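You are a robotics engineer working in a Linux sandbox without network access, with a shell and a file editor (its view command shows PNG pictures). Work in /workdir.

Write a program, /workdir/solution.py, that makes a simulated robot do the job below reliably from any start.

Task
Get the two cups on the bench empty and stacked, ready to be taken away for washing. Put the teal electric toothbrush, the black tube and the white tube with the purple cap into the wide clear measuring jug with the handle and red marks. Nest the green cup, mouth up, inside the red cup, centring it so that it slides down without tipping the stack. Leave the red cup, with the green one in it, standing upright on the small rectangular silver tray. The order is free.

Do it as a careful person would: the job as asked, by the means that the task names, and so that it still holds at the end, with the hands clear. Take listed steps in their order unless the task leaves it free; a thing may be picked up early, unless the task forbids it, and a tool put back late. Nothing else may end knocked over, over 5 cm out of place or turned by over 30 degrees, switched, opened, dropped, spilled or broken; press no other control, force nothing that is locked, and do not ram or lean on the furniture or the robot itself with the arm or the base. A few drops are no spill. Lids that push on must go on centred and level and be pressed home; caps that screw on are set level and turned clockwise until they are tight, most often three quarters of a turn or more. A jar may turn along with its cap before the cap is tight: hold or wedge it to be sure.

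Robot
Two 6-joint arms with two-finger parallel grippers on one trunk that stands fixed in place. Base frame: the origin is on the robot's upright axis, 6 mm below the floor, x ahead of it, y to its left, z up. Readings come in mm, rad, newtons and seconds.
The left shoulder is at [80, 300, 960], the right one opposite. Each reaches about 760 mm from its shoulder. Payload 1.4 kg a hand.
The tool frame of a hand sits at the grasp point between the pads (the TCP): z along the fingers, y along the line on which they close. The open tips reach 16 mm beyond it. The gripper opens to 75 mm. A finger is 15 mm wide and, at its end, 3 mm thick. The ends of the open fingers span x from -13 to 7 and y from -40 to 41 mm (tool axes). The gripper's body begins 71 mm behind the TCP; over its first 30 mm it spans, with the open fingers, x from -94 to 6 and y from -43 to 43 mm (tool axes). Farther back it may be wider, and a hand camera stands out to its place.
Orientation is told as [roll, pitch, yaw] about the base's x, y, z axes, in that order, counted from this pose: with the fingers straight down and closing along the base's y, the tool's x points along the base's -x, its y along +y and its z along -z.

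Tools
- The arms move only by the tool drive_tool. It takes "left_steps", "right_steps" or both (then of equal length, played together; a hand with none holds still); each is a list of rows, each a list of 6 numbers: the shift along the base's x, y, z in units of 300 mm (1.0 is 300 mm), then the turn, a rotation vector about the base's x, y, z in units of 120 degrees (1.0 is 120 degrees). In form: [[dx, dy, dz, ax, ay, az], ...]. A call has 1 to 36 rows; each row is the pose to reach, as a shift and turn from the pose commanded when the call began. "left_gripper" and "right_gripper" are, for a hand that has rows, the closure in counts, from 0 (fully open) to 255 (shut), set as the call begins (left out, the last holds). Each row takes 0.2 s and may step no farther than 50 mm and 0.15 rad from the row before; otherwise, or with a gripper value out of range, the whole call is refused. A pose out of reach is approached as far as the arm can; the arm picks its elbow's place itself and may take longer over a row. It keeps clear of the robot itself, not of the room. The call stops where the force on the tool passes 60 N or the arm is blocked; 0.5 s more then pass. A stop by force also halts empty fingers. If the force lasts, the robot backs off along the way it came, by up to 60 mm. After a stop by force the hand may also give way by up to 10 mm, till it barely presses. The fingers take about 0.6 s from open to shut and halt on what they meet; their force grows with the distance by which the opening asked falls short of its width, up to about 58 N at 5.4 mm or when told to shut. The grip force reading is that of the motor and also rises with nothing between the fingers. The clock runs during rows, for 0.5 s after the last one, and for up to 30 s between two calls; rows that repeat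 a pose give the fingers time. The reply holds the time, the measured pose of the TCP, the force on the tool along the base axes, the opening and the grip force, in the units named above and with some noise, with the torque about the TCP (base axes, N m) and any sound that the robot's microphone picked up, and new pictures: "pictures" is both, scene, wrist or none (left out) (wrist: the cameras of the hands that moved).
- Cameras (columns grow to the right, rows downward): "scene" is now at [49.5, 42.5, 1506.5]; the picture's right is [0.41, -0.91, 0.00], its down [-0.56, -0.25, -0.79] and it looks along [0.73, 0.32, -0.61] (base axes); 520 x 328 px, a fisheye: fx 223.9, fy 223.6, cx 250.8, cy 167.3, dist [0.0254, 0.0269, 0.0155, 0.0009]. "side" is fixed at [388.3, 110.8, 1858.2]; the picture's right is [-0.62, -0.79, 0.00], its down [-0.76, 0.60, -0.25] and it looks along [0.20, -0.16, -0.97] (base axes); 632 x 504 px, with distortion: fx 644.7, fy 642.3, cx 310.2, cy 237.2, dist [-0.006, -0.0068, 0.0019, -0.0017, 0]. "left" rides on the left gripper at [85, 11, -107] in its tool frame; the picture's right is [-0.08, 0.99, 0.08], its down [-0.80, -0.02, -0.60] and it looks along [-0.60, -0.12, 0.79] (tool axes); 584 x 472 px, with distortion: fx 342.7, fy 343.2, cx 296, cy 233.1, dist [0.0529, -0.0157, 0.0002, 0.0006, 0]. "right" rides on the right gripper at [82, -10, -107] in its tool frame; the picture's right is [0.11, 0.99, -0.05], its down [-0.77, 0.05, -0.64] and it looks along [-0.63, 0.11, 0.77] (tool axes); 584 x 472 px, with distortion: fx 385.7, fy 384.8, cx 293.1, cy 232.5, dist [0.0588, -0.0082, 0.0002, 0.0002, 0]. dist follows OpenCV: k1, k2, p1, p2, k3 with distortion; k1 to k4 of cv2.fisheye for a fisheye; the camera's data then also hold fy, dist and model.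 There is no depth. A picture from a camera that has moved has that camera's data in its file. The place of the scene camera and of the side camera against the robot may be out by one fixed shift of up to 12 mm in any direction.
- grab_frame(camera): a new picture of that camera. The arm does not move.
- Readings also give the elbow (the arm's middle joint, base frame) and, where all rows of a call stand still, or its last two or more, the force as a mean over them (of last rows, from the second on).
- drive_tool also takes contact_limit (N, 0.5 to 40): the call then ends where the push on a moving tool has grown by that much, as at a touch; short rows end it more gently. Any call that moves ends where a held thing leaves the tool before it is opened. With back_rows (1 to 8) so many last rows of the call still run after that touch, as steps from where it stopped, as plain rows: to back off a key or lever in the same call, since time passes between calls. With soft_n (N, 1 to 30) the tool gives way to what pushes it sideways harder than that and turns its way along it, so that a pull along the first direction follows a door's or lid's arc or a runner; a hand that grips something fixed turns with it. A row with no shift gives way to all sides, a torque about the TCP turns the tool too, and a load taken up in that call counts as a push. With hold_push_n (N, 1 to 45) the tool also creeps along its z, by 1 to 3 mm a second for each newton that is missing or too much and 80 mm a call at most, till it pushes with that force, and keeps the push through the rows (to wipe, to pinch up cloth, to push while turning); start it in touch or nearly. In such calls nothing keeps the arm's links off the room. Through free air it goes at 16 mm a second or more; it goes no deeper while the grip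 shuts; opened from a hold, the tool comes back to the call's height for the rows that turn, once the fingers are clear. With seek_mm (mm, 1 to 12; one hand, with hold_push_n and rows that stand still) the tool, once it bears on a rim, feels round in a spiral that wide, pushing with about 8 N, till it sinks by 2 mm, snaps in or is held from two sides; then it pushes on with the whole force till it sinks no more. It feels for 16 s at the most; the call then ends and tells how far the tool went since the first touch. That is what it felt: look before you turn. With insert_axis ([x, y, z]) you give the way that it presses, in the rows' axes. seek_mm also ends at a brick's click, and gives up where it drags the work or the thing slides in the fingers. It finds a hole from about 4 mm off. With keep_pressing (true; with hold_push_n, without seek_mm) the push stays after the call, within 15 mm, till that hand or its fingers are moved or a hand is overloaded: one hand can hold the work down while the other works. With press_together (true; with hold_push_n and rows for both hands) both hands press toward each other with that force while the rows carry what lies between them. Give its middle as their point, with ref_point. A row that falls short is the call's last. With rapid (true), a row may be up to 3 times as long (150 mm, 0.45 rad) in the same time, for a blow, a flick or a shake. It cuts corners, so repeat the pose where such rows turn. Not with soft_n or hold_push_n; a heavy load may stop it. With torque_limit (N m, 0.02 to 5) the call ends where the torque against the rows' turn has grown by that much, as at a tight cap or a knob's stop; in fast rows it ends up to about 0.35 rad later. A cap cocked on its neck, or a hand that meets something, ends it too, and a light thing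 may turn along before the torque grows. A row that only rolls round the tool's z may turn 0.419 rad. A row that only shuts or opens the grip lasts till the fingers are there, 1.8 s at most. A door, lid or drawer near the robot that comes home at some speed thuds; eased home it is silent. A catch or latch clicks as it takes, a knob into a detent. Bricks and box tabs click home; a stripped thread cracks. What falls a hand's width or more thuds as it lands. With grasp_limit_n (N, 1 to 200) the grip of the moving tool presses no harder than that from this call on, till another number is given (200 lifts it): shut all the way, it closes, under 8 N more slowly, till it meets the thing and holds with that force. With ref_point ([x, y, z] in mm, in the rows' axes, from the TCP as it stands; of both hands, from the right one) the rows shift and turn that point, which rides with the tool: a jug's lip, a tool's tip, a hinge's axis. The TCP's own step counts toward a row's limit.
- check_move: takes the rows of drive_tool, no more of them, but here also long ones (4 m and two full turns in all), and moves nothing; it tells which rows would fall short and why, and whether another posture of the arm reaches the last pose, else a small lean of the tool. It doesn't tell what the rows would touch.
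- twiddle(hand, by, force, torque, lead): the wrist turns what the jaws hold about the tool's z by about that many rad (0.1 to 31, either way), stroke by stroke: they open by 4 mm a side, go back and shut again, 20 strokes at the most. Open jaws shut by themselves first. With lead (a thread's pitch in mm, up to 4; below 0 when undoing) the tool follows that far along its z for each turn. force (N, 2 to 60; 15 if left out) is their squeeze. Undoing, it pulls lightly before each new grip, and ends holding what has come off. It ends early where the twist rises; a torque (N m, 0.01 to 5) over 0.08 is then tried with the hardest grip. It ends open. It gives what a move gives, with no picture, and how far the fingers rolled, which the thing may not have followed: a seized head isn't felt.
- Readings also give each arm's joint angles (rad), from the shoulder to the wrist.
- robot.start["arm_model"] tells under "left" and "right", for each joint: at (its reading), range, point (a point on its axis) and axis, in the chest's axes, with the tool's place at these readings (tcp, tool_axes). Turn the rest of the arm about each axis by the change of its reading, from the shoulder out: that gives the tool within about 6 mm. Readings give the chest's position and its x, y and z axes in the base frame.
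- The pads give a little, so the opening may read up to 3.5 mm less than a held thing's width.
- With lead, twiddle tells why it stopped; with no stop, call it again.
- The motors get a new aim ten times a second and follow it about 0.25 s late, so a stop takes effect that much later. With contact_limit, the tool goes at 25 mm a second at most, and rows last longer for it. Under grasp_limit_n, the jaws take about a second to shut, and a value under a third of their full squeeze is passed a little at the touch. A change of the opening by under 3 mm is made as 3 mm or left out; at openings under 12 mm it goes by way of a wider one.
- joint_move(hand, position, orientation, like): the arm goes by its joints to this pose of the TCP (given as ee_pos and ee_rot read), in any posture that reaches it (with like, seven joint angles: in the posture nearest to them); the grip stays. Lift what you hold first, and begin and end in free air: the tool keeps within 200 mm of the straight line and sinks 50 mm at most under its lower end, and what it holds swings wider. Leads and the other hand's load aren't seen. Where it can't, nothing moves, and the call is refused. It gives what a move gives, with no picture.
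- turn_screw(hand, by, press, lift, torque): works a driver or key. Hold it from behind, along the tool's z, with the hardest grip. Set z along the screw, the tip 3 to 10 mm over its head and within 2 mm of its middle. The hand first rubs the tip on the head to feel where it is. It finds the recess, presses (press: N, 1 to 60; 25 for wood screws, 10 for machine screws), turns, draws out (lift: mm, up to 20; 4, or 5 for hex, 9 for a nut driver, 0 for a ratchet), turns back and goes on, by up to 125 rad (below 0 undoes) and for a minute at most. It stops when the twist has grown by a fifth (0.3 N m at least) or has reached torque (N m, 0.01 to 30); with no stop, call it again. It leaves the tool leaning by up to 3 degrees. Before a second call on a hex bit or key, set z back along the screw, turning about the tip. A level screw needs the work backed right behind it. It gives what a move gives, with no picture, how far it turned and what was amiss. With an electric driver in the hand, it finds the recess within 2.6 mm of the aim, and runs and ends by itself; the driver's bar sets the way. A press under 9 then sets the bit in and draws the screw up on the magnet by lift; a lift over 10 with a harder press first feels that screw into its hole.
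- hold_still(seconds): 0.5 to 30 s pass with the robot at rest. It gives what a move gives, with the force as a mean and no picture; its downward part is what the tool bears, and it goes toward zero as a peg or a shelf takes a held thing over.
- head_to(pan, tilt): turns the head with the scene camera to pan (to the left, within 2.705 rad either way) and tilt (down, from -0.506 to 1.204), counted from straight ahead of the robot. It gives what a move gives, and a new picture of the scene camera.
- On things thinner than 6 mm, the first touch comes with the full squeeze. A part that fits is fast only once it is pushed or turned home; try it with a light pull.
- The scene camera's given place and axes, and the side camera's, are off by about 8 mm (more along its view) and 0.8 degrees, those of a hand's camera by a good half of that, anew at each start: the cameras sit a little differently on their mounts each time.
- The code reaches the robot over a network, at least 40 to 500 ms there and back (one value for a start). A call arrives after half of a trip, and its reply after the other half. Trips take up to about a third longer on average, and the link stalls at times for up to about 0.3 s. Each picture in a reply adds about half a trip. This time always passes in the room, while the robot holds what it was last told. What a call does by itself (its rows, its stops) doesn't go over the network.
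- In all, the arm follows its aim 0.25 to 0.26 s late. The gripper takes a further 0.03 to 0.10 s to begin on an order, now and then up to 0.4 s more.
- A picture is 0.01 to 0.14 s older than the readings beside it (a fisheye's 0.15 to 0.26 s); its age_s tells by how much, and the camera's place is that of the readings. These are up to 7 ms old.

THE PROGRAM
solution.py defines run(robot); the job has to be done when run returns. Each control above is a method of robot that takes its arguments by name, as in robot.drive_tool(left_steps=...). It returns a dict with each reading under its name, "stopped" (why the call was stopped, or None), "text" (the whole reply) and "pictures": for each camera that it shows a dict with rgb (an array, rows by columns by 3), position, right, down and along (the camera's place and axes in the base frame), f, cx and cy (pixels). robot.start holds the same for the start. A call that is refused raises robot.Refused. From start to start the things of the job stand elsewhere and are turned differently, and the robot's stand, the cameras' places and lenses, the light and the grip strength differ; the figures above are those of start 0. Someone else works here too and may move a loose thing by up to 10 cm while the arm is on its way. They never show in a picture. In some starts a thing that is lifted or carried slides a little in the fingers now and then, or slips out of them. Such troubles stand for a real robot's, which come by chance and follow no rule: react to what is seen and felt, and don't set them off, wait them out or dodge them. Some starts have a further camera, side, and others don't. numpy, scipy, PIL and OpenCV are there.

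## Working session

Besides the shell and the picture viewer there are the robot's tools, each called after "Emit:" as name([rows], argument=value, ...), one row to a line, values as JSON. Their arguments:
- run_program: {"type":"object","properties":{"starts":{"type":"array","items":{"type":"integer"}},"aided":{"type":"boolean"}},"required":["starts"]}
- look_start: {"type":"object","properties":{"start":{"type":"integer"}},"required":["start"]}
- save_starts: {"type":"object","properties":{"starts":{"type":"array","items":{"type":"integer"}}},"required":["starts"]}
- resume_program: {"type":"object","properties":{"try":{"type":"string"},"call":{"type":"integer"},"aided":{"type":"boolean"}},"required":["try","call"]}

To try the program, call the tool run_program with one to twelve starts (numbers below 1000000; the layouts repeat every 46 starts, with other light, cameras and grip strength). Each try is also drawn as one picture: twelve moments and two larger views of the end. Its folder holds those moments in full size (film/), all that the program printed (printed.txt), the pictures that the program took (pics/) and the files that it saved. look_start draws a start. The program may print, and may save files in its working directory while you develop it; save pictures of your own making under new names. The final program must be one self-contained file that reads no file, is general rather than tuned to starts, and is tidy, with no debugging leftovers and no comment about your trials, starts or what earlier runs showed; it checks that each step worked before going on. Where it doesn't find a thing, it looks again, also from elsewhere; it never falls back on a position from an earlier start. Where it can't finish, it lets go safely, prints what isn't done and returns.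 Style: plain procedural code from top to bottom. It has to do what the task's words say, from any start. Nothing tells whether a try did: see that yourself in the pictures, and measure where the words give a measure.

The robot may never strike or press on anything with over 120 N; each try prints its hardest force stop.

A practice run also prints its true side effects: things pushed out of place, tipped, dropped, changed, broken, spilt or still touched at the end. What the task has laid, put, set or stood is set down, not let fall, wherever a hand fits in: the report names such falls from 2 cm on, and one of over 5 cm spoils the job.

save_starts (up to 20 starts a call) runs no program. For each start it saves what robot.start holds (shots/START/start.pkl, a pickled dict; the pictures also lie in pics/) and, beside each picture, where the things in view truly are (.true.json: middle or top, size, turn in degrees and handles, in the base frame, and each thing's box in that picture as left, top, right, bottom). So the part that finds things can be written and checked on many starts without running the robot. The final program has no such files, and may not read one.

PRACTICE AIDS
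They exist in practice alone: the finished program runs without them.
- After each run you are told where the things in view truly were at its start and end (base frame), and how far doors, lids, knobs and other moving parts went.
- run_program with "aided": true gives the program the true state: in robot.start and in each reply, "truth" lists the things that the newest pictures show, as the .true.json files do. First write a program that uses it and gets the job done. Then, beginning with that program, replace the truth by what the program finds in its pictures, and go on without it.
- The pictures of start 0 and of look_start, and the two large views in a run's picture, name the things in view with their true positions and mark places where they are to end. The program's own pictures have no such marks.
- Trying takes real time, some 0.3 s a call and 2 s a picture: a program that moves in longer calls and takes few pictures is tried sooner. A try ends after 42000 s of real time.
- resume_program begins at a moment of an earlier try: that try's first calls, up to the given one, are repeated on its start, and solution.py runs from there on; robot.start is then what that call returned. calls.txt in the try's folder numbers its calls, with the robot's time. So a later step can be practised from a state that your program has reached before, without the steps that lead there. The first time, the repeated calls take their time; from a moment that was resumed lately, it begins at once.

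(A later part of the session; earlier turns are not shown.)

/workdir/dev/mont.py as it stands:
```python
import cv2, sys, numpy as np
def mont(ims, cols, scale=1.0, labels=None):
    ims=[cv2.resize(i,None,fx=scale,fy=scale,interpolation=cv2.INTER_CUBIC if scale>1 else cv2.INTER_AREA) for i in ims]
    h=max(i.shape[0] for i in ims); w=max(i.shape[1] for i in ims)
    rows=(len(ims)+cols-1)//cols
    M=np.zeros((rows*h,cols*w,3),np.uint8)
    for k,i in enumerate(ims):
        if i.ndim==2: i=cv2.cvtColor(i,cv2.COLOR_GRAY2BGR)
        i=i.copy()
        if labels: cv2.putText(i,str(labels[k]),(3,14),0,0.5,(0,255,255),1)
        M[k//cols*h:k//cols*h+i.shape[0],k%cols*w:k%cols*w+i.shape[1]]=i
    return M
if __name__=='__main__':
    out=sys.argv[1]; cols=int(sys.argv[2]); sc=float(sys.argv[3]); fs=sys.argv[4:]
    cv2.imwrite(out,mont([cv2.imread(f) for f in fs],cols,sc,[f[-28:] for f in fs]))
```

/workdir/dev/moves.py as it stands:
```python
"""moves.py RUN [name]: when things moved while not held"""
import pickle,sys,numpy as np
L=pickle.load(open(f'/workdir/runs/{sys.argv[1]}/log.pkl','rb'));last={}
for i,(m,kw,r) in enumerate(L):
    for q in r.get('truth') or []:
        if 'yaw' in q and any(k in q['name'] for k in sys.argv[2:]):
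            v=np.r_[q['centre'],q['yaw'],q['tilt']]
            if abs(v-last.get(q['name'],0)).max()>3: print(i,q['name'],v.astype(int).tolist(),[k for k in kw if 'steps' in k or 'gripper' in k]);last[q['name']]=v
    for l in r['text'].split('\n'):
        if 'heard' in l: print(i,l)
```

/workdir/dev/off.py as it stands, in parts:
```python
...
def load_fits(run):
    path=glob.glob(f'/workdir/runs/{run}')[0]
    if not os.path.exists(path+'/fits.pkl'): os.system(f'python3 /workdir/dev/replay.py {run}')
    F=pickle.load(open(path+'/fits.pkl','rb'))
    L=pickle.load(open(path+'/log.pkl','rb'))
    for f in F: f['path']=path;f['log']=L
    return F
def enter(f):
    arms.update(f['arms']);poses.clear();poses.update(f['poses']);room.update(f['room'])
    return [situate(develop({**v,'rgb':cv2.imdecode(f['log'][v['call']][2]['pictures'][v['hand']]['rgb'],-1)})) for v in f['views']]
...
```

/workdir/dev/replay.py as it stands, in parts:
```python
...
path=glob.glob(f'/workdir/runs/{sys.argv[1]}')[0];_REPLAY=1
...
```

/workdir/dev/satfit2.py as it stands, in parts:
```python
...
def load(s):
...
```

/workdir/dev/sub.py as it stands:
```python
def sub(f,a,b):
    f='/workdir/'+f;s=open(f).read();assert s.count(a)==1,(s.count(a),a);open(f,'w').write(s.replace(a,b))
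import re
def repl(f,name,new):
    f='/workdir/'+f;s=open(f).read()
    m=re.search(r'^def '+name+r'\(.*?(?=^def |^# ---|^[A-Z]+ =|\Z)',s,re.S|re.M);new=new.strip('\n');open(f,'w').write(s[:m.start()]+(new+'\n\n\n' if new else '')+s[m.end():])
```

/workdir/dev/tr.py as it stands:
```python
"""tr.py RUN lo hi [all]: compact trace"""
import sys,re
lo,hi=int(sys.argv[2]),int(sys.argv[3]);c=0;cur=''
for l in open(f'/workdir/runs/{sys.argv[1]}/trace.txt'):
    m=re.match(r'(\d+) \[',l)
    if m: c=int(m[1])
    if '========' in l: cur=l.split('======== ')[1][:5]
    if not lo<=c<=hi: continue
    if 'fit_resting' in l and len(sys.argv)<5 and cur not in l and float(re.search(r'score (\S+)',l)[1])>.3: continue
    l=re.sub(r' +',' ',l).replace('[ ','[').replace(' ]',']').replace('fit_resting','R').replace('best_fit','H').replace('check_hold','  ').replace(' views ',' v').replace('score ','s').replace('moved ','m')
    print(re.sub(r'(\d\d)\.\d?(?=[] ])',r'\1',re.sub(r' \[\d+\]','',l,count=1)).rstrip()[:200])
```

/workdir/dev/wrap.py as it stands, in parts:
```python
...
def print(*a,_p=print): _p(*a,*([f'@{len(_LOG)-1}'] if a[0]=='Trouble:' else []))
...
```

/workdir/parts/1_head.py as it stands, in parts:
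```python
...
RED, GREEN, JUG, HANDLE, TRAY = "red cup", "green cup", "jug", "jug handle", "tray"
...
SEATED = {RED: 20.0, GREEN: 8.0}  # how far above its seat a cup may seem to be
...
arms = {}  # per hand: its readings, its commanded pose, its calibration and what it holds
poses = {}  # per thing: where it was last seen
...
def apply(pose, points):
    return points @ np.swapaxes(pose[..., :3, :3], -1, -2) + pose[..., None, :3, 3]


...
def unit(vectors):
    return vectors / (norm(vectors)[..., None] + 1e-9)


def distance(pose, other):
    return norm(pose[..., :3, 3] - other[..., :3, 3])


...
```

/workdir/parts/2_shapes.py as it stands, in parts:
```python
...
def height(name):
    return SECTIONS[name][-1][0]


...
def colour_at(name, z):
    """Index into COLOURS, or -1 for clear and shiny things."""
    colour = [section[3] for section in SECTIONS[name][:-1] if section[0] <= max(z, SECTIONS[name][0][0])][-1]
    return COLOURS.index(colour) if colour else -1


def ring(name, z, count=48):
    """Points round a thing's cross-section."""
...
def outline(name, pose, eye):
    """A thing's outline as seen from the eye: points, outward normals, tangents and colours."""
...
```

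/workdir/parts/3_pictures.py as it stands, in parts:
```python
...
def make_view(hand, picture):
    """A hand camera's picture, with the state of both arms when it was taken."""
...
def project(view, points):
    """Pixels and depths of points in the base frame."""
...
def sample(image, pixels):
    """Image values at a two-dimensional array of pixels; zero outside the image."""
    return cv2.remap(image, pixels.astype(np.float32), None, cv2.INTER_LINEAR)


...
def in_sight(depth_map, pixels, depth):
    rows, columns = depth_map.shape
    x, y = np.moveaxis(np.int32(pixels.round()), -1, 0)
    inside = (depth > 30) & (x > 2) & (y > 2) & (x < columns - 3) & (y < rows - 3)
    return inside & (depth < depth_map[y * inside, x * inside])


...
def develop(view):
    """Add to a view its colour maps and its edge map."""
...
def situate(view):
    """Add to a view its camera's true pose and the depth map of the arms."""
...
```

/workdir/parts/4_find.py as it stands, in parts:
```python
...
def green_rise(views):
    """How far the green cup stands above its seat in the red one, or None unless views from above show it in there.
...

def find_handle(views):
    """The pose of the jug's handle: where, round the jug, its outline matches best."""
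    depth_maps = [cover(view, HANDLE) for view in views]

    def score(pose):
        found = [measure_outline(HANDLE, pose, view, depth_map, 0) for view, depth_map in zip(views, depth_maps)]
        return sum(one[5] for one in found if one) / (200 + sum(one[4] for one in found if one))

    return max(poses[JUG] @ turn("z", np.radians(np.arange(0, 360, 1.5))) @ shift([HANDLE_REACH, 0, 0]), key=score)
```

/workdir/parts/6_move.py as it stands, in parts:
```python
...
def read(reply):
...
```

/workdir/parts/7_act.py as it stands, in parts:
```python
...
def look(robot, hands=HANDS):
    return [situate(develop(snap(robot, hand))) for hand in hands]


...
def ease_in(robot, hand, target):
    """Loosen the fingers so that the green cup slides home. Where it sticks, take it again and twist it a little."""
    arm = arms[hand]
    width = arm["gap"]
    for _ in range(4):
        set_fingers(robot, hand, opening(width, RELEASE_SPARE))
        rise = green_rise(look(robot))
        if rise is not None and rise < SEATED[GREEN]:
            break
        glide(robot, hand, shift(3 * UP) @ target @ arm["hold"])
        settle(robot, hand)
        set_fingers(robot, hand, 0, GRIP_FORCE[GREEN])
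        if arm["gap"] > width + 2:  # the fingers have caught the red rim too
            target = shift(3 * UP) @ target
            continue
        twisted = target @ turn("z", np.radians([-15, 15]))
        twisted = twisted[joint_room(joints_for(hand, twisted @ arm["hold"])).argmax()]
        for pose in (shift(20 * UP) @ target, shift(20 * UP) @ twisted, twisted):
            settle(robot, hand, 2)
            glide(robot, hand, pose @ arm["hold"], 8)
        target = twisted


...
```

View /tmp/a.png

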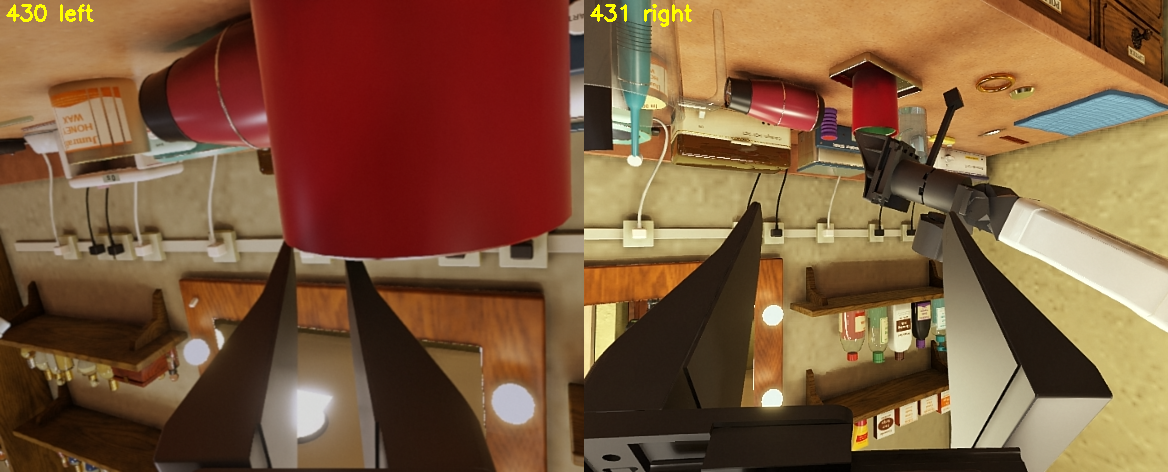

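```bash
cd /workdir && cat dev/off.py dev/replay.py; ls runs | awk -F_ '{print $1}' | uniq -c | tr '\n' ' '; echo; for f in runs/*/trace.txt; do python3 - $f <<'E'
import sys,re
L=open(sys.argv[1]).read().split('\n');cur='';o=[]
for i,l in enumerate(L):
    if '========' in l: cur=l.split('======== ')[1][:5]
    m=re.match(r'(\d+) \[\d+\] set_fingers \w+ (1\d) ',l)
    if cur=='green' and m: o.append((m[1],L[i+1].split()[-1] if 'green_rise' in L[i+1] else None))
if o: print(sys.argv[1].split('/')[1],o)
E
done
```

```text
import sys,glob,time,pickle,os
sys.path.insert(0,'/workdir/dev')
from mont import mont
exec(compile(''.join(open(f).read() for f in sorted(glob.glob('/workdir/parts/*.py'))),'sol','exec'))
np.set_printoptions(precision=1,suppress=True,linewidth=180)
TN={BRUSH:'electric toothbrush',BLACK:'face wash tube',WHITE:'hair gel tube',GREEN:'rinse mug',RED:'red cup',JUG:'measuring jug',TRAY:'jewellery tray'}
RUNS=['runs/006_start0']+[f'runs/005_start{s}' for s in(1,2,3,4,5,7,13,17,24,29,34)]
def true_poses(T):
    P={}
    for n,k in TN.items():
        t=T[k];P[n]=shift([*t['centre'][:2],t['foot_top_z'][0]])@turn('z',np.radians(t['yaw']))
    P[JUG]=P[JUG]@shift([-14,0,0]);P[HANDLE]=P[JUG]@shift([HANDLE_REACH,0,0]);return P
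def rd(r):
    for h in HANDS:
        p=shift(r[h+'_ee_pos']);p[:3,:3]=Rotation.from_euler('xyz',r[h+'_ee_rot']).as_matrix()@np.diag([-1,1,-1])
        q=r[h+'_joint angles'];s=HANDS[h];u=np.array([-s*q[0],q[1],q[3],q[4],-s*(q[5]-np.pi/2),-s*q[6]]) if os.environ.get('JQ') else inverse(h,p)
        a=arms.setdefault(h,dict(joints=u,way=np.zeros(6),errors=np.zeros(15),camera_offset=np.zeros(3)))
        a.update(way=np.where(abs(u-a['joints'])>.006,np.sign(u-a['joints']),a['way']),joints=u,gap=r[h+'_finger_gap'])
def survey_views(path,dev=True):
    L=pickle.load(open(path+'/log.pkl','rb'));arms.clear();poses.clear();V=[]
    for t,r in L:
        if 'left_ee_pos' in r: rd(r)
        if t[0]=='survey': V+=[make_view(h,c) for h,c in r['pictures'].items()]
    f=path+'/cal2.pkl'
    if not os.path.exists(f): calibrate(V);pickle.dump({h:arms[h]['errors'] for h in HANDS},open(f,'wb'))
    for h,e in pickle.load(open(f,'rb')).items(): arms[h]['errors']=e;arms[h]['gains']=white_balance([v for v in V if v['hand']==h])
    for v in V: v['pose']=camera_pose(v)
    return [develop(v) for v in V] if dev else V,true_poses({t['name']:t for _,r in L for t in r.get('truth',[])})
def draw(v,P,s=2,crop=None,size=150):
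    im=cv2.resize(v['rgb'][...,::-1],None,fx=s,fy=s,interpolation=cv2.INTER_CUBIC)
    for n,p in P.items():
        px,d=project(v,outline(n,p,v['pose'][:3,3])[0]);ok=in_sight(cover(v,n),px,d)
        for q,o in zip(px,ok):
            if abs(q).max()<2000: cv2.circle(im,np.int32(((q+.5)*s-.5)*16),12,(255,255,0) if o else (255,0,255),-1,cv2.LINE_AA,4)
    if crop is not None:
        c=project(v,crop)[0]*s;up=project(v,crop+[0,0,5])[0]*s-c;k=size/200*v['lens'][0,0]*s/project(v,crop)[1]*200/300
        M=cv2.getRotationMatrix2D(tuple(c),np.degrees(np.arctan2(up[0],-up[1])),1/k);M[:,2]+=150-c;M*=1.5
        return cv2.warpAffine(im,M,(450,450),flags=cv2.INTER_CUBIC)
    return im[::-1,::-1].copy()
def dense_views(st):
    path=f'runs/004_start{st}';L=pickle.load(open(path+'/log.pkl','rb'));arms.clear();poses.clear();V=[]
    for t,r in L[2:]:
        if 'left_ee_pos' in r: rd(r)
        V+=[make_view(h,c) for h,c in r.get('pictures',{}).items() if h in HANDS]
    f=path+'/cal2.pkl'
    if not os.path.exists(f): calibrate(V[::3]);pickle.dump({h:arms[h]['errors'] for h in HANDS},open(f,'wb'))
    for h,e in pickle.load(open(f,'rb')).items(): arms[h]['errors']=e;arms[h]['gains']=white_balance([v for v in V if v['hand']==h])
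    for v in V: v['pose']=camera_pose(v)
    return [develop(v) for v in V],true_poses({t['name']:t for _,r in L for t in r.get('truth',[])})
def load_fits(run):
    path=glob.glob(f'/workdir/runs/{run}')[0]
    if not os.path.exists(path+'/fits.pkl'): os.system(f'python3 /workdir/dev/replay.py {run}')
    F=pickle.load(open(path+'/fits.pkl','rb'))
    L=pickle.load(open(path+'/log.pkl','rb'))
    for f in F: f['path']=path;f['log']=L
    return F
def enter(f):
    arms.update(f['arms']);poses.clear();poses.update(f['poses']);room.update(f['room'])
    return [situate(develop({**v,'rgb':cv2.imdecode(f['log'][v['call']][2]['pictures'][v['hand']]['rgb'],-1)})) for v in f['views']]
def middle(n): return on_axis(poses[n],height(n)/2)
def turned_up(v,im):
    u=v['pose'][2,:2];return np.ascontiguousarray(np.rot90(im,int(round(np.arctan2(-u[0],u[1])/np.pi*2))))
def cached(run):
    f=pickle.load(open(f'/workdir/cache/{run}.pkl','rb'));arms.update(f['arms']);poses.clear();poses.update(f['poses']);room.update(f['room'])
    return [situate(develop(v)) for v in f['views']],true_poses({t['name']:t for t in f['truth'].values()})
CACHED=sorted(os.path.basename(p)[:-4] for p in glob.glob('/workdir/cache/0*.pkl'))
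def state(run,call):
    f=pickle.load(open(f'/workdir/runs/{run}/state{call}.pkl','rb'))
    for k in('arms','poses','room','unsure','troubles'): globals()[k].clear();globals()[k].update(f[k])
    return f['args']
"""replay.py RUN [lo hi]: replays the run's own solution.py on its log; stores every fit in RUN/fits.pkl and draws those at calls lo..hi"""
import sys,pickle,os,glob
sys.path.insert(0,'/workdir/dev')
from mont import mont
path=glob.glob(f'/workdir/runs/{sys.argv[1]}')[0];_REPLAY=1
exec(compile(open(path+'/solution.py').read(),'solution.py','exec'))
LOG=pickle.load(open(path+'/log.pkl','rb'))
def _dec(r): return {**r,'pictures':{c:{**p,'rgb':cv2.imdecode(p['rgb'],-1)} for c,p in r['pictures'].items()}}
class Fake:
    Refused=KeyError
    def __init__(s): s.i=0;s.start=_dec(LOG[0][2])
    def __getattr__(s,n):
        def call(**kw):
            s.i+=1;assert LOG[s.i][0]==n,(s.i,n);return _dec(LOG[s.i][2])
        return call
FITS=[];_mv=make_view
def make_view(h,p): v=_mv(h,p);v['call']=len(_LOG)-1;return v
def _rec(r,n,s,v,*a):
    if not _depth[0] and r[0] is not None: FITS.append(dict(call=len(_LOG)-1,name=n,start=s if np.ndim(s)==2 else s[0],views=[{k:x for k,x in w.items() if k not in('rgb','colours','edges','depth')} for w in v],pose=r[0],score=r[1],poses={k:p.copy() for k,p in poses.items()},truth=dict(_T),g=room.get('_g'),room=dict(room),arms={h:dict(a) for h,a in arms.items()}))
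_trace('fit_resting',_rec);_trace('best_fit',_rec)
import io,contextlib
with contextlib.redirect_stdout(io.StringIO()) as out: run(Fake())
pickle.dump(FITS,open(path+'/fits.pkl','wb'));print(path,len(_LOG),len(LOG),len(FITS))
      1 003       4 004      12 005       1 006       1 007       1 008       1 009       3 010       2 011       2 012       4 013       2 014       2 015       8 016       1 017       1 018       6 019      12 020       1 021       1 022       1 023       1 024       1 025       1 026       1 027       1 028       8 029      10 030       1 031       4 032 
014_start0 [('301', None)]
015_start1 [('285', None)]
015_start6 [('337', None)]
016_start17 [('335', None)]
016_start2 [('296', None)]
016_start20 [('336', None)]
016_start3 [('292', None)]
016_start5 [('285', None)]
016_start7 [('283', None)]
016_start8 [('289', None)]
020_start11 [('330', None)]
020_start12 [('391', None)]
020_start13 [('289', None)]
020_start14 [('297', None)]
020_start15 [('286', None)]
020_start16 [('316', None)]
020_start18 [('312', None)]
020_start19 [('293', None)]
020_start22 [('305', None)]
020_start9 [('290', None)]
028_start22 [('108', None), ('120', '18.0'), ('133', '0')]
029_start11 [('301', '2.0')]
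029_start12 [('337', '21.0'), ('348', '17.0'), ('364', '2.0')]
029_start21 [('291', '1.0')]
029_start23 [('332', '2.0')]
029_start24 [('284', '0.0')]
029_start25 [('375', '19.0'), ('395', '1.0')]
030_start26 [('286', '2.0')]
030_start27 [('382', '0.0')]
030_start28 [('353', '2.0')]
030_start29 [('318', '1.5')]
030_start30 [('429', None)]
030_start31 [('284', '21.0'), ('311', '0.0')]
030_start32 [('290', '1.0')]
030_start33 [('324', '3.0')]
030_start34 [('513', '1.0')]
```

```bash
cd /workdir && cat > /tmp/e.py <<'E'
import sys; sys.path.insert(0,'/workdir/dev')
from sub import *
sub('parts/4_find.py','''def find_handle(views):''','''def green_sticks_out(views):
    """Whether the green cup's wall shows over the top of the red cup's outline."""
    wall = apply(poses[RED], ring(GREEN, height(RED) + 6, 36))
    found = []
    for view in views:
        pixels, depth = project(view, wall[None, np.argsort(unit(wall - view["pose"][:3, 3])[:, 2])[-9:]])
        found += list(sample(view["colours"], pixels)[in_sight(view["depth"], pixels, depth), colour_at(GREEN, 0)] > 100)
    return sum(found) > 0.35 * len(found)


def find_handle(views):''')
E
python3 /tmp/e.py; cat > /tmp/t.py <<'E'
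exec(open('/workdir/dev/off.py').read())
C={'020_start11':[330],'020_start12':[391],'020_start13':[289],'020_start14':[297],'020_start15':[286],'020_start16':[316],'020_start18':[312],'020_start19':[293],'020_start22':[305],'020_start9':[290],'029_start11':[301],'029_start12':[337,348,364],'029_start21':[291],'029_start23':[332],'029_start24':[284],'029_start25':[375,395],'030_start29':[318],'030_start30':[429],'030_start34':[513]}
for run_,cs in C.items():
    if not run_.startswith(('029','030')): continue
    F=load_fits(run_);L=F[0]['log']
    for c in cs:
        f=[f for f in F if f['call']<c][-1];enter({**f,'views':[]})
        for a in arms.values(): a['held']=None
        read(L[c][2]);V=[]
        for k in(1,2):
            for h,p in L[c+k][2]['pictures'].items(): V.append(situate(develop(make_view(h,{**p,'rgb':cv2.imdecode(p['rgb'],-1)}))))
        T={t['name']:t for _,_,r in L[:c+3] for t in r.get('truth') or []}
        out=[]
        for view in V:
            o=[]
            for dz in(2,4,6,8,10):
                wall = apply(poses[RED], ring(GREEN, height(RED) + dz, 36))
                pixels, depth = project(view, wall[None, np.argsort(unit(wall - view["pose"][:3, 3])[:, 2])[-9:]])
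                g=sample(view["colours"], pixels)[in_sight(view["depth"], pixels, depth), 1] > 100;o.append(f'{g.sum()}/{len(g)}')
            out.append(f"{view['hand']} d{distance(view['pose'],poses[RED]):.0f} "+' '.join(o))
        print(run_,c,'true',T['rinse mug']['centre'][2]-T['red cup']['centre'][2],green_rise(V),green_sticks_out(V),out)
E
python3 /tmp/t.py
```

```text
029_start11 301 true 0.0 1.0 False ['left d197 0/9 0/9 0/9 0/9 0/9', 'right d621 0/0 0/0 0/0 0/0 0/0']
029_start12 337 true 18.0 21.0 True ['left d181 9/9 9/9 9/9 9/9 9/9', 'right d508 5/5 5/5 4/4 4/4 1/4']
029_start12 348 true 17.0 17.0 True ['left d190 9/9 9/9 9/9 9/9 8/8', 'right d508 2/2 2/2 1/1 1/1 0/1']
029_start12 364 true 0.0 2.0 False ['left d186 0/9 0/9 0/9 0/9 0/9', 'right d508 0/5 0/5 0/4 0/4 0/3']
029_start21 291 true 0.0 1.0 False ['left d187 0/9 3/9 3/9 3/9 2/9', 'right d588 0/2 0/2 0/2 0/2 0/1']
029_start23 332 true 0.0 2.0 False ['left d163 0/9 0/9 0/9 7/9 4/9', 'right d510 0/7 0/7 0/6 0/6 0/6']
029_start24 284 true 0.0 0.0 False ['left d200 0/9 0/9 0/9 0/9 0/9', 'right d537 0/5 0/5 0/5 0/5 0/5']
029_start25 375 true 17.0 19.0 True ['left d188 9/9 9/9 8/8 8/8 8/8', 'right d382 8/8 8/8 5/5 5/5 5/5']
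029_start25 395 true 0.0 0.0 False ['left d187 0/9 0/9 0/9 0/9 0/9', 'right d382 0/9 0/9 0/8 2/7 1/7']
030_start29 318 true 0.0 1.0 False ['left d194 0/8 0/8 0/8 0/8 0/8', 'right d625 0/0 0/0 0/0 0/0 0/0']
030_start30 429 true 0.0 None False ['left d149 0/9 0/9 0/9 0/7 0/7', 'right d677 0/0 0/0 0/0 0/0 0/0']
030_start34 513 true 0.0 1.0 False ['left d182 0/9 0/9 0/9 0/9 0/9', 'right d436 0/9 0/9 0/9 0/7 0/6']
```

```bash
cd /workdir && cat > /tmp/e.py <<'E'
import sys; sys.path.insert(0,'/workdir/dev')
from sub import *
repl('parts/4_find.py','green_sticks_out','''def green_sticks(views):
    """Whether the green cup has stuck short of its seat. Failing views from above, its wall shows over the red rim."""
    rise = green_rise(views)
    if rise is not None:
        return rise >= SEATED[GREEN]
    wall = apply(poses[RED], np.array([ring(GREEN, height(RED) + above, 36) for above in (3, 7)]))
    found = []
    for view in views:
        pixels, depth = project(view, wall[:, np.argsort(unit(wall[0] - view["pose"][:3, 3])[:, 2])[-9:]])
        green = sample(view["colours"], pixels)[..., colour_at(GREEN, 0)] > 100
        found += list(green.all(0)[in_sight(view["depth"], pixels, depth).all(0)])
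    return sum(found) > 0.6 * len(found)
''')
sub('parts/7_act.py','''        rise = green_rise(look(robot))
        if rise is not None and rise < SEATED[GREEN]:
            break
''','''        if not green_sticks(look(robot)):
            break
''')
E
python3 /tmp/e.py; sed -i 's/green_sticks_out(V)/green_sticks(V[:1])/' /tmp/t.py; python3 /tmp/t.py | cut -c1-50; python3 dev/tr.py 030_start34 135 300 all | grep -v "R [rgt][era][dea]" | cut -c1-150 | head -120; python3 dev/moves.py 030_start34 jug tray
```

```text
029_start11 301 true 0.0 1.0 False ['left d197 0/9
029_start12 337 true 18.0 21.0 True ['left d181 9/
029_start12 348 true 17.0 17.0 True ['left d190 9/
029_start12 364 true 0.0 2.0 False ['left d186 0/9
029_start21 291 true 0.0 1.0 False ['left d187 0/9
029_start23 332 true 0.0 2.0 False ['left d163 0/9
029_start24 284 true 0.0 0.0 False ['left d200 0/9
029_start25 375 true 17.0 19.0 True ['left d188 9/
029_start25 395 true 0.0 0.0 False ['left d187 0/9
030_start29 318 true 0.0 1.0 False ['left d194 0/8
030_start30 429 true 0.0 None False ['left d149 0/
030_start34 513 true 0.0 1.0 False ['left d182 0/9
135 H tooth [599 -402 1081] tilt 1.6 err [0.2 -1.2 2.8] ttilt 1 s0.58 m3.8 v3
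135    True gap 7.1 hold [0.3 0.1 162] h-8 p81
135 R white [639 -397 880] tilt 0.0 err [-3.1 -1.6 2.] ttilt 0 dyaw 0 s0.40 m1.1 v3
135 R jug [620 -391 885] tilt 0.0 err [-2.8 -2. 0.8] ttilt 0 s0.51 m1.0 v3
135 R jug [620 -398 882] tilt 0.0 err [-2.8 -9.1 -2.1] ttilt 0 s0.52 m3.2 v3
141 H tooth [616 -369 1070] tilt 0.6 err [1.5 -2.1 2.1] ttilt 1 s0.55 m3.2 v2
141    False gap 7.1 hold [0.3 0.1 162] h-8 p81
141 R jug [621 -391 885] tilt 0.0 err [-2.3 -2.1 0.8] ttilt 0 s0.50 m0.5 v2
144 H tooth [615 -369 1012] tilt 0.6 err [0.2 -2.1 1.5] ttilt 0 s0.52 m3.5 v2
144    False gap 7.1 hold [0.3 0.1 162] h-8 p81
144 R jug [621 -390 884] tilt 0.0 err [-2.1 -1.9 0.6] ttilt 0 s0.50 m0.7 v2
147 H tooth [615 -368 924] tilt 0.7 err [-1. -0.8 2.6] ttilt 1 s0.31 m3.0 v2
147    False gap 7.1 hold [0.3 0.1 162] h-8 p81
147 R jug [620 -390 887] tilt 0.0 err [-2.7 -1. 3.2] ttilt 0 s0.54 m2.6 v2
149 set_fingers right 16 -> 16 F 0.0
153 R tooth [620 -368 920] tilt 0.0 err [0.8 -0.9 0.8] ttilt 0 s0.59 m2.3 v2
153 R jug [621 -389 886] tilt 0.0 err [-1.7 -0.5 2.] ttilt 0 s0.48 m2.2 v2
153 plan_move ======== black tube right cost 8.0 width 55 [702 -81 991] h-15 p85 stop None
155 R tooth [619 -368 920] tilt 0.0 err [0.4 -0.9 0.7] ttilt 0 s0.43 m0.4 v1
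155 R jug [620 -391 885] tilt 0.0 err [-2.4 -2.3 1.5] ttilt 0 s0.30 m0.9 v1
162 R black [697 -80 913] tilt 0.0 err [-1.4 -1.5 1.8] ttilt 0 dyaw 1 s0.64 m1.2 v3
162 R tooth [619 -367 919] tilt 0.0 err [-0. -0.5 0.3] ttilt 0 s0.39 m1.0 v3
162 R jug [621 -391 885] tilt 0.0 err [-1.7 -2. 1.4] ttilt 0 s0.25 m1.2 v3
Trouble: not seen where expected: jug @162
176 R black [698 -80 912] tilt 0.0 err [-0.5 -1.4 1.3] ttilt 0 dyaw -1 s0.65 m1.0 v6
176 R tooth [619 -367 920] tilt 0.0 err [0.6 -0.2 0.8] ttilt 0 s0.59 m0.8 v6
176 R white [641 -397 879] tilt 0.0 err [-0.8 -0.7 1.6] ttilt 0 dyaw 0 s0.61 m2.5 v6
176 R jug [622 -389 885] tilt 0.0 err [-0.4 0.1 1.3] ttilt 0 s0.46 m3.5 v6
176 plan_move ======== black tube right cost 7.4 width 55 [701 -81 992] h-14 p85 stop None
178 R tooth [619 -368 920] tilt 0.0 err [0.4 -0.9 0.7] ttilt 0 s0.44 m0.4 v1
178 R jug [622 -389 886] tilt 0.0 err [-0.8 -0.5 2.4] ttilt 0 s0.32 m1.3 v1
184 R black [697 -80 912] tilt 0.0 err [-1.3 -1.5 1.4] ttilt 0 dyaw 1 s0.64 m0.4 v3
184 R tooth [619 -368 919] tilt 0.0 err [-0.2 -0.6 0.3] ttilt 0 s0.37 m1.1 v3
184 R jug [623 -389 886] tilt 0.0 err [0.4 -0.3 2.5] ttilt 0 s0.28 m1.5 v3
Trouble: not seen where expected: jug @184
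199 R black [698 -80 912] tilt 0.0 err [-0.5 -1.4 1.1] ttilt 0 dyaw -0 s0.65 m0.9 v6
199 R tooth [619 -368 920] tilt 0.0 err [0.4 -0.7 1.] ttilt 0 s0.60 m0.5 v6
199 R white [641 -397 879] tilt 0.0 err [-1.1 -1.2 1.5] ttilt 0 dyaw 0 s0.59 m2.1 v6
199 R jug [623 -389 886] tilt 0.0 err [-0.2 -0.2 1.7] ttilt 0 s0.45 m5.7 v6
199 plan_move ======== black tube right cost 7.6 width 55 [701 -81 992] h-14 p85 stop None
201 R tooth [619 -368 920] tilt 0.0 err [0.4 -0.9 0.9] ttilt 0 s0.46 m0.4 v1
201 R jug [623 -389 886] tilt 0.0 err [-0.1 -0.2 2.3] ttilt 0 s0.30 m0.6 v1
207 R black [698 -81 912] tilt 0.0 err [-1.2 -1.8 1.3] ttilt 0 dyaw 1 s0.64 m0.3 v3
207 R tooth [619 -368 919] tilt 0.0 err [-0. -0.7 0.2] ttilt 0 s0.36 m1.1 v3
207 R jug [622 -390 886] tilt 0.0 err [-1.1 -1. 2.5] ttilt 0 s0.27 m1.5 v3
Trouble: not seen where expected: jug @207
222 R black [698 -81 912] tilt 0.0 err [-0.4 -1.7 1.] ttilt 0 dyaw 0 s0.66 m0.8 v6
222 R tooth [619 -368 920] tilt 0.0 err [0.4 -0.6 1.2] ttilt 0 s0.60 m0.6 v6
222 R white [641 -397 880] tilt 0.0 err [-1.2 -1.1 1.7] ttilt 0 dyaw 0 s0.60 m2.0 v6
222 R jug [621 -389 887] tilt 0.0 err [-1.6 -0.6 3.] ttilt 0 s0.46 m6.6 v6
222 plan_move ======== black tube right cost 7.7 width 55 [701 -82 992] h-14 p85 stop None
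224 R tooth [619 -368 920] tilt 0.0 err [0.6 -0.9 0.7] ttilt 0 s0.45 m0.2 v1
224 R jug [621 -390 887] tilt 0.0 err [-1.9 -1.1 3.5] ttilt 0 s0.32 m0.7 v1
230 R black [697 -80 913] tilt 0.0 err [-1.5 -1.6 1.9] ttilt 0 dyaw 1 s0.63 m0.8 v3
230 R tooth [619 -367 919] tilt 0.0 err [-0.2 -0.6 0.] ttilt 0 s0.36 m1.2 v3
230 R jug [621 -389 887] tilt 0.0 err [-1.9 -0.5 3.2] ttilt 0 s0.28 m0.4 v3
Trouble: not seen where expected: jug @230
244 R black [698 -80 912] tilt 0.0 err [-0.6 -1.6 1.3] ttilt 0 dyaw -1 s0.65 m1.1 v6
244 R tooth [619 -367 920] tilt 0.0 err [0.3 -0.6 1.] ttilt 0 s0.59 m0.6 v6
244 R white [641 -397 880] tilt 0.0 err [-1.2 -1.1 1.7] ttilt 0 dyaw 0 s0.59 m1.9 v6
244 R jug [622 -389 886] tilt 0.0 err [-0.6 -0.3 2.2] ttilt 0 s0.44 m6.5 v6
244 plan_move ======== black tube right cost 7.3 width 55 [701 -81 992] h-14 p85 stop None
246 R tooth [619 -368 919] tilt 0.0 err [0.1 -0.8 0.5] ttilt 0 s0.45 m0.7 v1
246 R jug [622 -389 887] tilt 0.0 err [-1.3 -0.6 2.9] ttilt 0 s0.32 m1.1 v1
252 R black [697 -81 912] tilt 0.0 err [-1.4 -1.6 1.2] ttilt 0 dyaw 2 s0.62 m0.7 v3
252 R tooth [619 -367 919] tilt 0.0 err [-0.2 0.4 0.1] ttilt 0 s0.35 m1.8 v3
252 R jug [621 -389 887] tilt 0.0 err [-2.3 -0.6 2.7] ttilt 0 s0.28 m1.8 v3
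Trouble: not seen where expected: jug @252
266 R black [698 -80 912] tilt 0.0 err [-0.4 -1.5 1.1] ttilt 0 dyaw -0 s0.65 m1.1 v6
266 R tooth [619 -367 920] tilt 0.0 err [0.6 -0.4 0.9] ttilt 0 s0.59 m0.6 v6
266 R white [640 -397 880] tilt 0.0 err [-1.4 -1.1 1.9] ttilt 0 dyaw 0 s0.60 m1.7 v6
266 R jug [623 -388 885] tilt 0.0 err [0.1 0.2 0.7] ttilt 0 s0.45 m4.4 v6
266 plan_move ======== black tube right cost 7.7 width 55 [701 -81 992] h-13 p85 stop None
268 R tooth [619 -367 920] tilt 0.0 err [0.2 -0.6 1.1] ttilt 0 s0.47 m0.8 v1
268 R jug [622 -389 886] tilt 0.0 err [-1.1 -0.6 2.1] ttilt 0 s0.33 m2.0 v1
274 R black [697 -80 912] tilt 0.0 err [-1.4 -1.5 1.4] ttilt 0 dyaw 1 s0.63 m0.2 v3
274 R tooth [619 -368 919] tilt 0.0 err [-0.1 -0.7 0.4] ttilt 0 s0.38 m1.0 v3
274 R jug [621 -389 886] tilt 0.0 err [-1.5 -0.5 1.9] ttilt 0 s0.27 m2.2 v3
Trouble: not seen where expected: jug @274
289 R black [698 -80 912] tilt 0.0 err [-0.6 -1.5 1.2] ttilt 0 dyaw -0 s0.65 m0.8 v6
289 R tooth [619 -367 920] tilt 0.0 err [0.3 -0.5 1.1] ttilt 0 s0.59 m0.8 v6
289 R white [641 -397 880] tilt 0.0 err [-1.2 -1. 1.9] ttilt 0 dyaw 0 s0.60 m2.0 v6
289 R jug [622 -389 886] tilt 0.0 err [-1.3 -0.2 2.6] ttilt 0 s0.46 m6.3 v6
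289 plan_move ======== black tube right cost 7.6 width 55 [701 -81 992] h-14 p85 stop None
291 R tooth [619 -368 920] tilt 0.0 err [0.4 -0.9 0.7] ttilt 0 s0.45 m0.3 v1
291 R jug [621 -390 887] tilt 0.0 err [-1.6 -0.9 3.4] ttilt 0 s0.33 m1.1 v1
297 R black [697 -80 912] tilt 0.0 err [-1.4 -1.5 1.3] ttilt 0 dyaw 1 s0.65 m0.0 v3
297 R tooth [619 -368 919] tilt 0.0 err [-0. -0.6 0.4] ttilt 0 s0.40 m0.9 v3
297 R jug [620 -389 887] tilt 0.0 err [-2.6 -0.7 3.2] ttilt 0 s0.29 m1.6 v3
0 measuring jug [637, -390, 889, 3, 0] []
0 jewellery tray [694, 171, 824, -69, 0] []
```

```bash
cd /workdir && python3 dev/tr.py 030_start34 400 430 all | grep "tray\|Trou\|red" | cut -c1-150; python3 dev/tr.py 030_start34 465 495 all | grep "tray\|Trou\|red\|green" | cut -c1-150;  python3 dev/moves.py 030_start34 "red cup" | tail -4; echo 27; python3 dev/tr.py 030_start27 310 340 | cut -c1-150; python3 dev/moves.py 030_start27 rinse | head -4; echo 26; python3 dev/tr.py 030_start26 286 330 | cut -c1-250
```

```text
406 H red c [621 53 892] tilt 2.9 err [-1.6 -1.4 3.8] ttilt 3 s0.54 m5.9 v2
413 H red c [689 184 899] tilt 1.7 err [-2.3 -0.3 3.1] ttilt 2 s0.58 m1.2 v3
413 R tray [693 169 818] tilt 0.0 err [-1.2 -2.8 -0.4] ttilt 0 s0.49 m0.7 v3
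413 R tray [683 159 817] tilt 0.0 err [-10 -12 -1.9] ttilt 0 s0.55 m3.2 v3
Trouble: not seen where expected: tray @413
421 R tray [694 170 817] tilt 0.0 err [0.6 -2.1 -1.9] ttilt 0 s0.55 m21 v4
424 R tray [694 170 818] tilt 0.0 err [0. -2.2 -1.2] ttilt 0 s0.49 m0.9 v1
429 H red c [691 183 898] tilt 1.2 err [-1.4 -0.7 3.1] ttilt 2 s0.57 m0.8 v3
429 R tray [692 169 817] tilt 0.0 err [-1.4 -2.8 -2.] ttilt 0 s0.47 m2.2 v3
429 R tray [686 162 817] tilt 0.0 err [-8.3 -10 -1.4] ttilt 0 s0.51 m2.5 v3
469 H green [561 -96 878] tilt 3.3 err [-2.6 -1.2 5.] ttilt 5 s0.37 m6.7 v2
471 R red c [690 184 864] tilt 0.0 err [-1. -1.9 0.7] ttilt 0 s0.53 m0.9 v1
471 R tray [691 170 817] tilt 0.0 err [-4.6 -2.6 -1.5] ttilt 0 s0.55 m1.3 v1
478 H green [695 181 959] tilt 5.4 err [-0.9 -2. 2.8] ttilt 6 s0.50 m14 v3
478 R red c [684 199 865] tilt 0.0 err [-2.8 -6.4 2.1] ttilt 0 s0.46 m15 v3
478 R tray [691 169 818] tilt 0.0 err [-4.3 -3. -1.] ttilt 0 s0.58 m1.4 v3
Trouble: not seen where expected: red cup @478
485 R tray [694 171 818] tilt 0.0 err [-2. -1.3 -0.7] ttilt 0 s0.58 m2.4 v4
485 R red c [688 208 861] tilt 0.0 err [0.9 3.3 -2.] ttilt 0 s0.50 m10 v4
487 R tray [694 171 818] tilt 0.0 err [-1.9 -0.8 -1.1] ttilt 0 s0.46 m2.7 v1
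492 H green [685 207 972] tilt 1.9 err [-0.5 -1.9 4.] ttilt 1 s0.47 m2.0 v3
492 R red c [687 205 862] tilt 0.0 err [-0.3 0.2 -0.7] ttilt 0 s0.44 m3.5 v3
492 R tray [694 172 818] tilt 0.0 err [-2. -0.3 -1.1] ttilt 0 s0.55 m3.0 v3
437 red cup [689, 185, 879, 70, 1] ['left_steps']
441 red cup [690, 183, 869, 70, 1] ['left_steps']
444 red cup [694, 183, 870, 70, 3] ['left_steps']
472 red cup [687, 204, 868, 71, 0] ['left_steps']
27
313 R red c [542 268 878] tilt 0.0 err [-2.4 -0.8 0.9] ttilt 0 s0.58 m3.4 v2
313 plan_move ======== green cup left cost 18 width 4 [526 61 914] h-44 p40 stop None
314 set_fingers left 26 -> 26 F 0.0
321 R green [555 74 870] tilt 0.0 err [-0.8 0.5 1.7] ttilt 0 s0.45 m4.1 v3
324 R green [559 76 872] tilt 0.0 err [-71 28 4.3] ttilt 0 s0.07 m5.0 v2
Trouble: not seen where expected: green cup @324
325 set_fingers left 35 -> 35 F 0.0
339 R green [630 49 869] tilt 0.0 err [0.1 0.7 1.] ttilt 0 s0.44 m7.7 v6
339 plan_move ======== green cup left cost 19 width 4 [629 82 914] h-12 p45 stop None
340 set_fingers left 26 -> 26 F 0.0
0 rinse mug [554, 77, 871, 108, 0] []
237 rinse mug [556, 73, 871, 108, 0] ['right_steps']
322 rinse mug [630, 48, 871, 107, 0] ['left_steps']
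356 rinse mug [626, 46, 873, 97, 3] ['left_steps', 'left_gripper']
26
286 set_fingers left 13 -> 12 F 0.0
288 green_rise 2.0
289 set_fingers left 22 -> 22 F 0.0
293 green_rise 0.0
293 R green [623 224 860] tilt 0.0 err [0.3 -2.3 1.] ttilt 0 s1.00 m4.3 v2
297 STOP None ['left_ft_force: [4.1, -1.4, -0.8]', 'left_grip_force: 0.0', 'left hand out of reach, approached as far as the arm can: row 25 (row 25: the arm would meet the other arm; short by 8.0 mm 
Trouble: the left arm: out of reach @297
298 STOP None ['left_ft_force: [3.4, 0.1, -0.7]', 'left_grip_force: 0.1', 'left hand out of reach, approached as far as the arm can: row 1 (row 1: the arm would meet the other arm; short by 5.0 mm and
Trouble: the left arm: out of reach @298
Done.
```

```bash
cd /workdir && python3 dev/tr.py 030_start34 436 520 | cut -c1-170; python3 dev/moves.py 030_start34 "red cup" rinse | tail -22; grep survey runs/030_start34/trace.txt; python3 - <<'E'
import pickle
L=pickle.load(open('/workdir/runs/030_start34/log.pkl','rb'))
for i in range(462,480):
    m,kw,r=L[i]
    if m=='drive_tool': print(i,[(k,len(v)) if 'steps' in k else (k,v) for k,v in kw.items()],r['left_ee_pos'],r['left_ee_rot'],r['left_ft_force'],r['left_finger_gap'],[(t['name'][:3],t['centre'],t['tilt']) for t in r.get('truth') or [] if t['name'] in('red cup','rinse mug')])
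E
```

```text
440 H red c [689 186 879] tilt 0.4 err [-1.8 0.4 3.1] ttilt 1 s0.41 m0.5 v2
440    False gap 5.5 hold [-1.9 35 88] h5 p49
443 H red c [690 185 867] tilt 0.6 err [0.1 0.9 3.3] ttilt 1 s0.40 m1.6 v2
443    False gap 5.5 hold [-1.9 35 88] h5 p49
444 glide left miss [3.8 -0.7 7.1] [-0.3 -1.4 -0.2] lead [-0. 0. -0.5 -0.7 0.1 -0.2] F [7.0, -1.7, 4.7]
445 set_fingers left 14 -> 14 F 0.0
449 R red c [691 184 863] tilt 0.0 err [-0.1 -1.8 0.6] ttilt 0 s0.44 m3.8 v2
449 plan_move ======== green cup left cost 22 width 5 [569 -64 897] h-26 p60 stop None
450 set_fingers left 27 -> 27 F 0.0
457 R green [561 -94 856] tilt 0.0 err [0.7 0.2 2.5] ttilt 0 s0.42 m1.8 v3
462 R green [561 -94 857] tilt 0.0 err [0.2 -0.3 2.9] ttilt 0 s0.40 m0.8 v2
465 set_fingers left 0 -> 5.9 F 34.5
466 glide left miss [-3.6 3.6 -13] [1.3 1.4 -0.1] lead [0. -0.5 -0.3 -1.1 0. 0.] F [0.3, 0.5, -4.9]
467 settle left miss [-1.4 1. -2.9] [0.5 0.4 -0.] lead [-0. -0.7 -0.6 -1.3 0. -0.1] F [0.7, -1.3, -4.5]
469 H green [561 -96 878] tilt 3.3 err [-2.6 -1.2 5.] ttilt 5 s0.37 m6.7 v2
469    False gap 5.2 hold [9.1 29 85] h-26 p60
473 travel left miss [-3.1 0. -8.6] [0.5 1.4 -0.5] lead [-0. -0.7 -0.6 -1.3 0. -0.1] F [1.0, -1.1, -2.2]
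478 H green [695 181 959] tilt 5.4 err [-0.9 -2. 2.8] ttilt 6 s0.50 m14 v3
478    True gap 2.5 hold [10 32 91] h-32 p53
Trouble: not seen where expected: red cup @478
492 H green [685 207 972] tilt 1.9 err [-0.5 -1.9 4.] ttilt 1 s0.47 m2.0 v3
492    True gap 2.5 hold [10 33 89] h-33 p53
493 travel left miss [-2. 0.6 -6.] [0.4 1.1 -0.1] lead [-0. -0.7 -0.6 -1.3 0. -0.1] F [1.6, -0.3, -2.3]
494 glide left miss [-3.6 1. -6.2] [0.4 1.4 -0.2] lead [-0. -0.7 -0.6 -1.3 0. -0.1] F [9.3, -1.3, 0.9]
500 settle left miss [-1.1 0.7 -2.9] [0.2 0.2 0.2] lead [0.1 -0.6 -1.1 -1.6 -0. -0.4] F [3.6, -1.1, -2.9]
502 H green [686 205 960] tilt 0.6 err [0.5 -1.8 3.1] ttilt 1 s0.44 m1.9 v2
502    False gap 2.5 hold [10 33 89] h-33 p53
507 H green [687 205 936] tilt 1.5 err [-0.2 -1.6 3.] ttilt 1 s0.38 m1.5 v2
507    False gap 2.5 hold [10 33 89] h-33 p53
511 H green [687 205 884] tilt 1.2 err [-0.1 -1.6 3.6] ttilt 1 s0.43 m1.5 v2
511    False gap 2.5 hold [10 33 89] h-33 p53
513 set_fingers left 12 -> 11 F 0.1
515 green_rise 1.0
516 set_fingers left 20 -> 20 F 0.0
520 green_rise 0.0
520 R green [688 202 864] tilt 0.0 err [-0.2 -1. 0.9] ttilt 0 s1.00 m5.0 v2
403 red cup [621, 53, 866, 54, 3] ['left_steps', 'left_gripper']
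404 red cup [623, 53, 893, 54, 3] ['left_steps']
409 red cup [692, 183, 901, 66, 2] ['left_steps']
430 red cup [690, 187, 894, 70, 1] ['left_steps']
432 red cup [689, 187, 885, 70, 1] ['left_steps']
437 red cup [689, 185, 879, 70, 1] ['left_steps']
441 red cup [690, 183, 869, 70, 1] ['left_steps']
444 red cup [694, 183, 870, 70, 3] ['left_steps']
466 rinse mug [561, -95, 868, 93, 3] ['left_steps']
467 rinse mug [564, -97, 878, 93, 5] ['left_steps']
472 rinse mug [696, 182, 961, 110, 6] ['left_steps']
472 red cup [687, 204, 868, 71, 0] ['left_steps']
488 rinse mug [686, 207, 974, 118, 1] ['left_steps']
493 rinse mug [684, 205, 966, 119, 1] ['left_steps']
494 rinse mug [682, 206, 957, 119, 2] ['left_steps']
495 rinse mug [686, 205, 966, 119, 1] ['left_steps']
497 rinse mug [684, 205, 961, 119, 1] ['left_steps']
503 rinse mug [685, 206, 934, 119, 1] ['left_steps']
504 rinse mug [687, 205, 939, 119, 1] ['left_steps']
508 rinse mug [687, 205, 891, 119, 1] ['left_steps']
509 rinse mug [687, 205, 886, 119, 1] ['left_steps']
513 rinse mug [688, 202, 868, 108, 0] ['left_steps', 'left_gripper']
50 [29] survey bench 810.3 gauge [ 0.3  1.7 -4.7]
463 [('left_steps', 18)] [575.1, -63.4, 896.4] [-0.047, -1.031, -0.377] [-3.6, 2.3, 0.5] 27.2 [('rin', [561.0, -96.0, 859.0], 0), ('red', [691.0, 185.0, 868.0], 0)]
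464 [('left_steps', 3)] [575.7, -64.0, 895.2] [-0.044, -1.025, -0.38] [-4.4, 3.1, 0.4] 27.2 [('rin', [561.0, -96.0, 859.0], 0), ('red', [691.0, 185.0, 868.0], 0)]
465 [('left_steps', 7), ('grasp_limit_n', 35), ('left_gripper', 255)] [576.9, -64.4, 896.8] [-0.038, -1.03, -0.386] [-2.7, 1.6, 0.6] 5.9 [('rin', [561.0, -96.0, 859.0], 0), ('red', [691.0, 185.0, 868.0], 0)]
466 [('left_steps', 8)] [572.7, -60.5, 908.7] [-0.023, -1.0, -0.4] [0.3, 0.5, -4.9] 5.2 [('rin', [561.0, -95.0, 868.0], 3), ('red', [691.0, 185.0, 868.0], 0)]
467 [('left_steps', 3)] [574.9, -63.1, 918.8] [-0.035, -1.021, -0.389] [0.7, -1.3, -4.5] 5.2 [('rin', [564.0, -97.0, 878.0], 5), ('red', [691.0, 185.0, 868.0], 0)]
470 [('right_steps', 34)] [574.9, -63.1, 918.8] [-0.035, -1.021, -0.389] [1.9, -1.0, -3.0] 5.2 [('rin', [564.0, -97.0, 878.0], 5), ('red', [691.0, 185.0, 868.0], 0)]
472 [('left_steps', 36)] [687.2, 214.4, 1003.7] [-0.012, -1.004, 0.049] [0.6, -0.6, -3.1] 2.5 [('rin', [696.0, 182.0, 961.0], 6), ('red', [687.0, 204.0, 868.0], 0)]
473 [('left_steps', 1)] [687.2, 214.4, 1003.8] [-0.012, -1.004, 0.049] [1.0, -1.1, -2.2] 2.5 [('rin', [696.0, 182.0, 961.0], 6), ('red', [687.0, 204.0, 868.0], 0)]
476 [('right_steps', 36)] [687.2, 214.4, 1003.8] [-0.012, -1.004, 0.049] [0.7, -0.9, -2.8] 2.5 [('rin', [696.0, 182.0, 961.0], 6), ('red', [687.0, 204.0, 868.0], 0)]
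477 [('right_steps', 9)] [687.2, 214.4, 1003.8] [-0.012, -1.004, 0.049] [0.1, -0.3, -3.1] 2.5 [('rin', [696.0, 182.0, 961.0], 6), ('red', [687.0, 204.0, 868.0], 0)]
```

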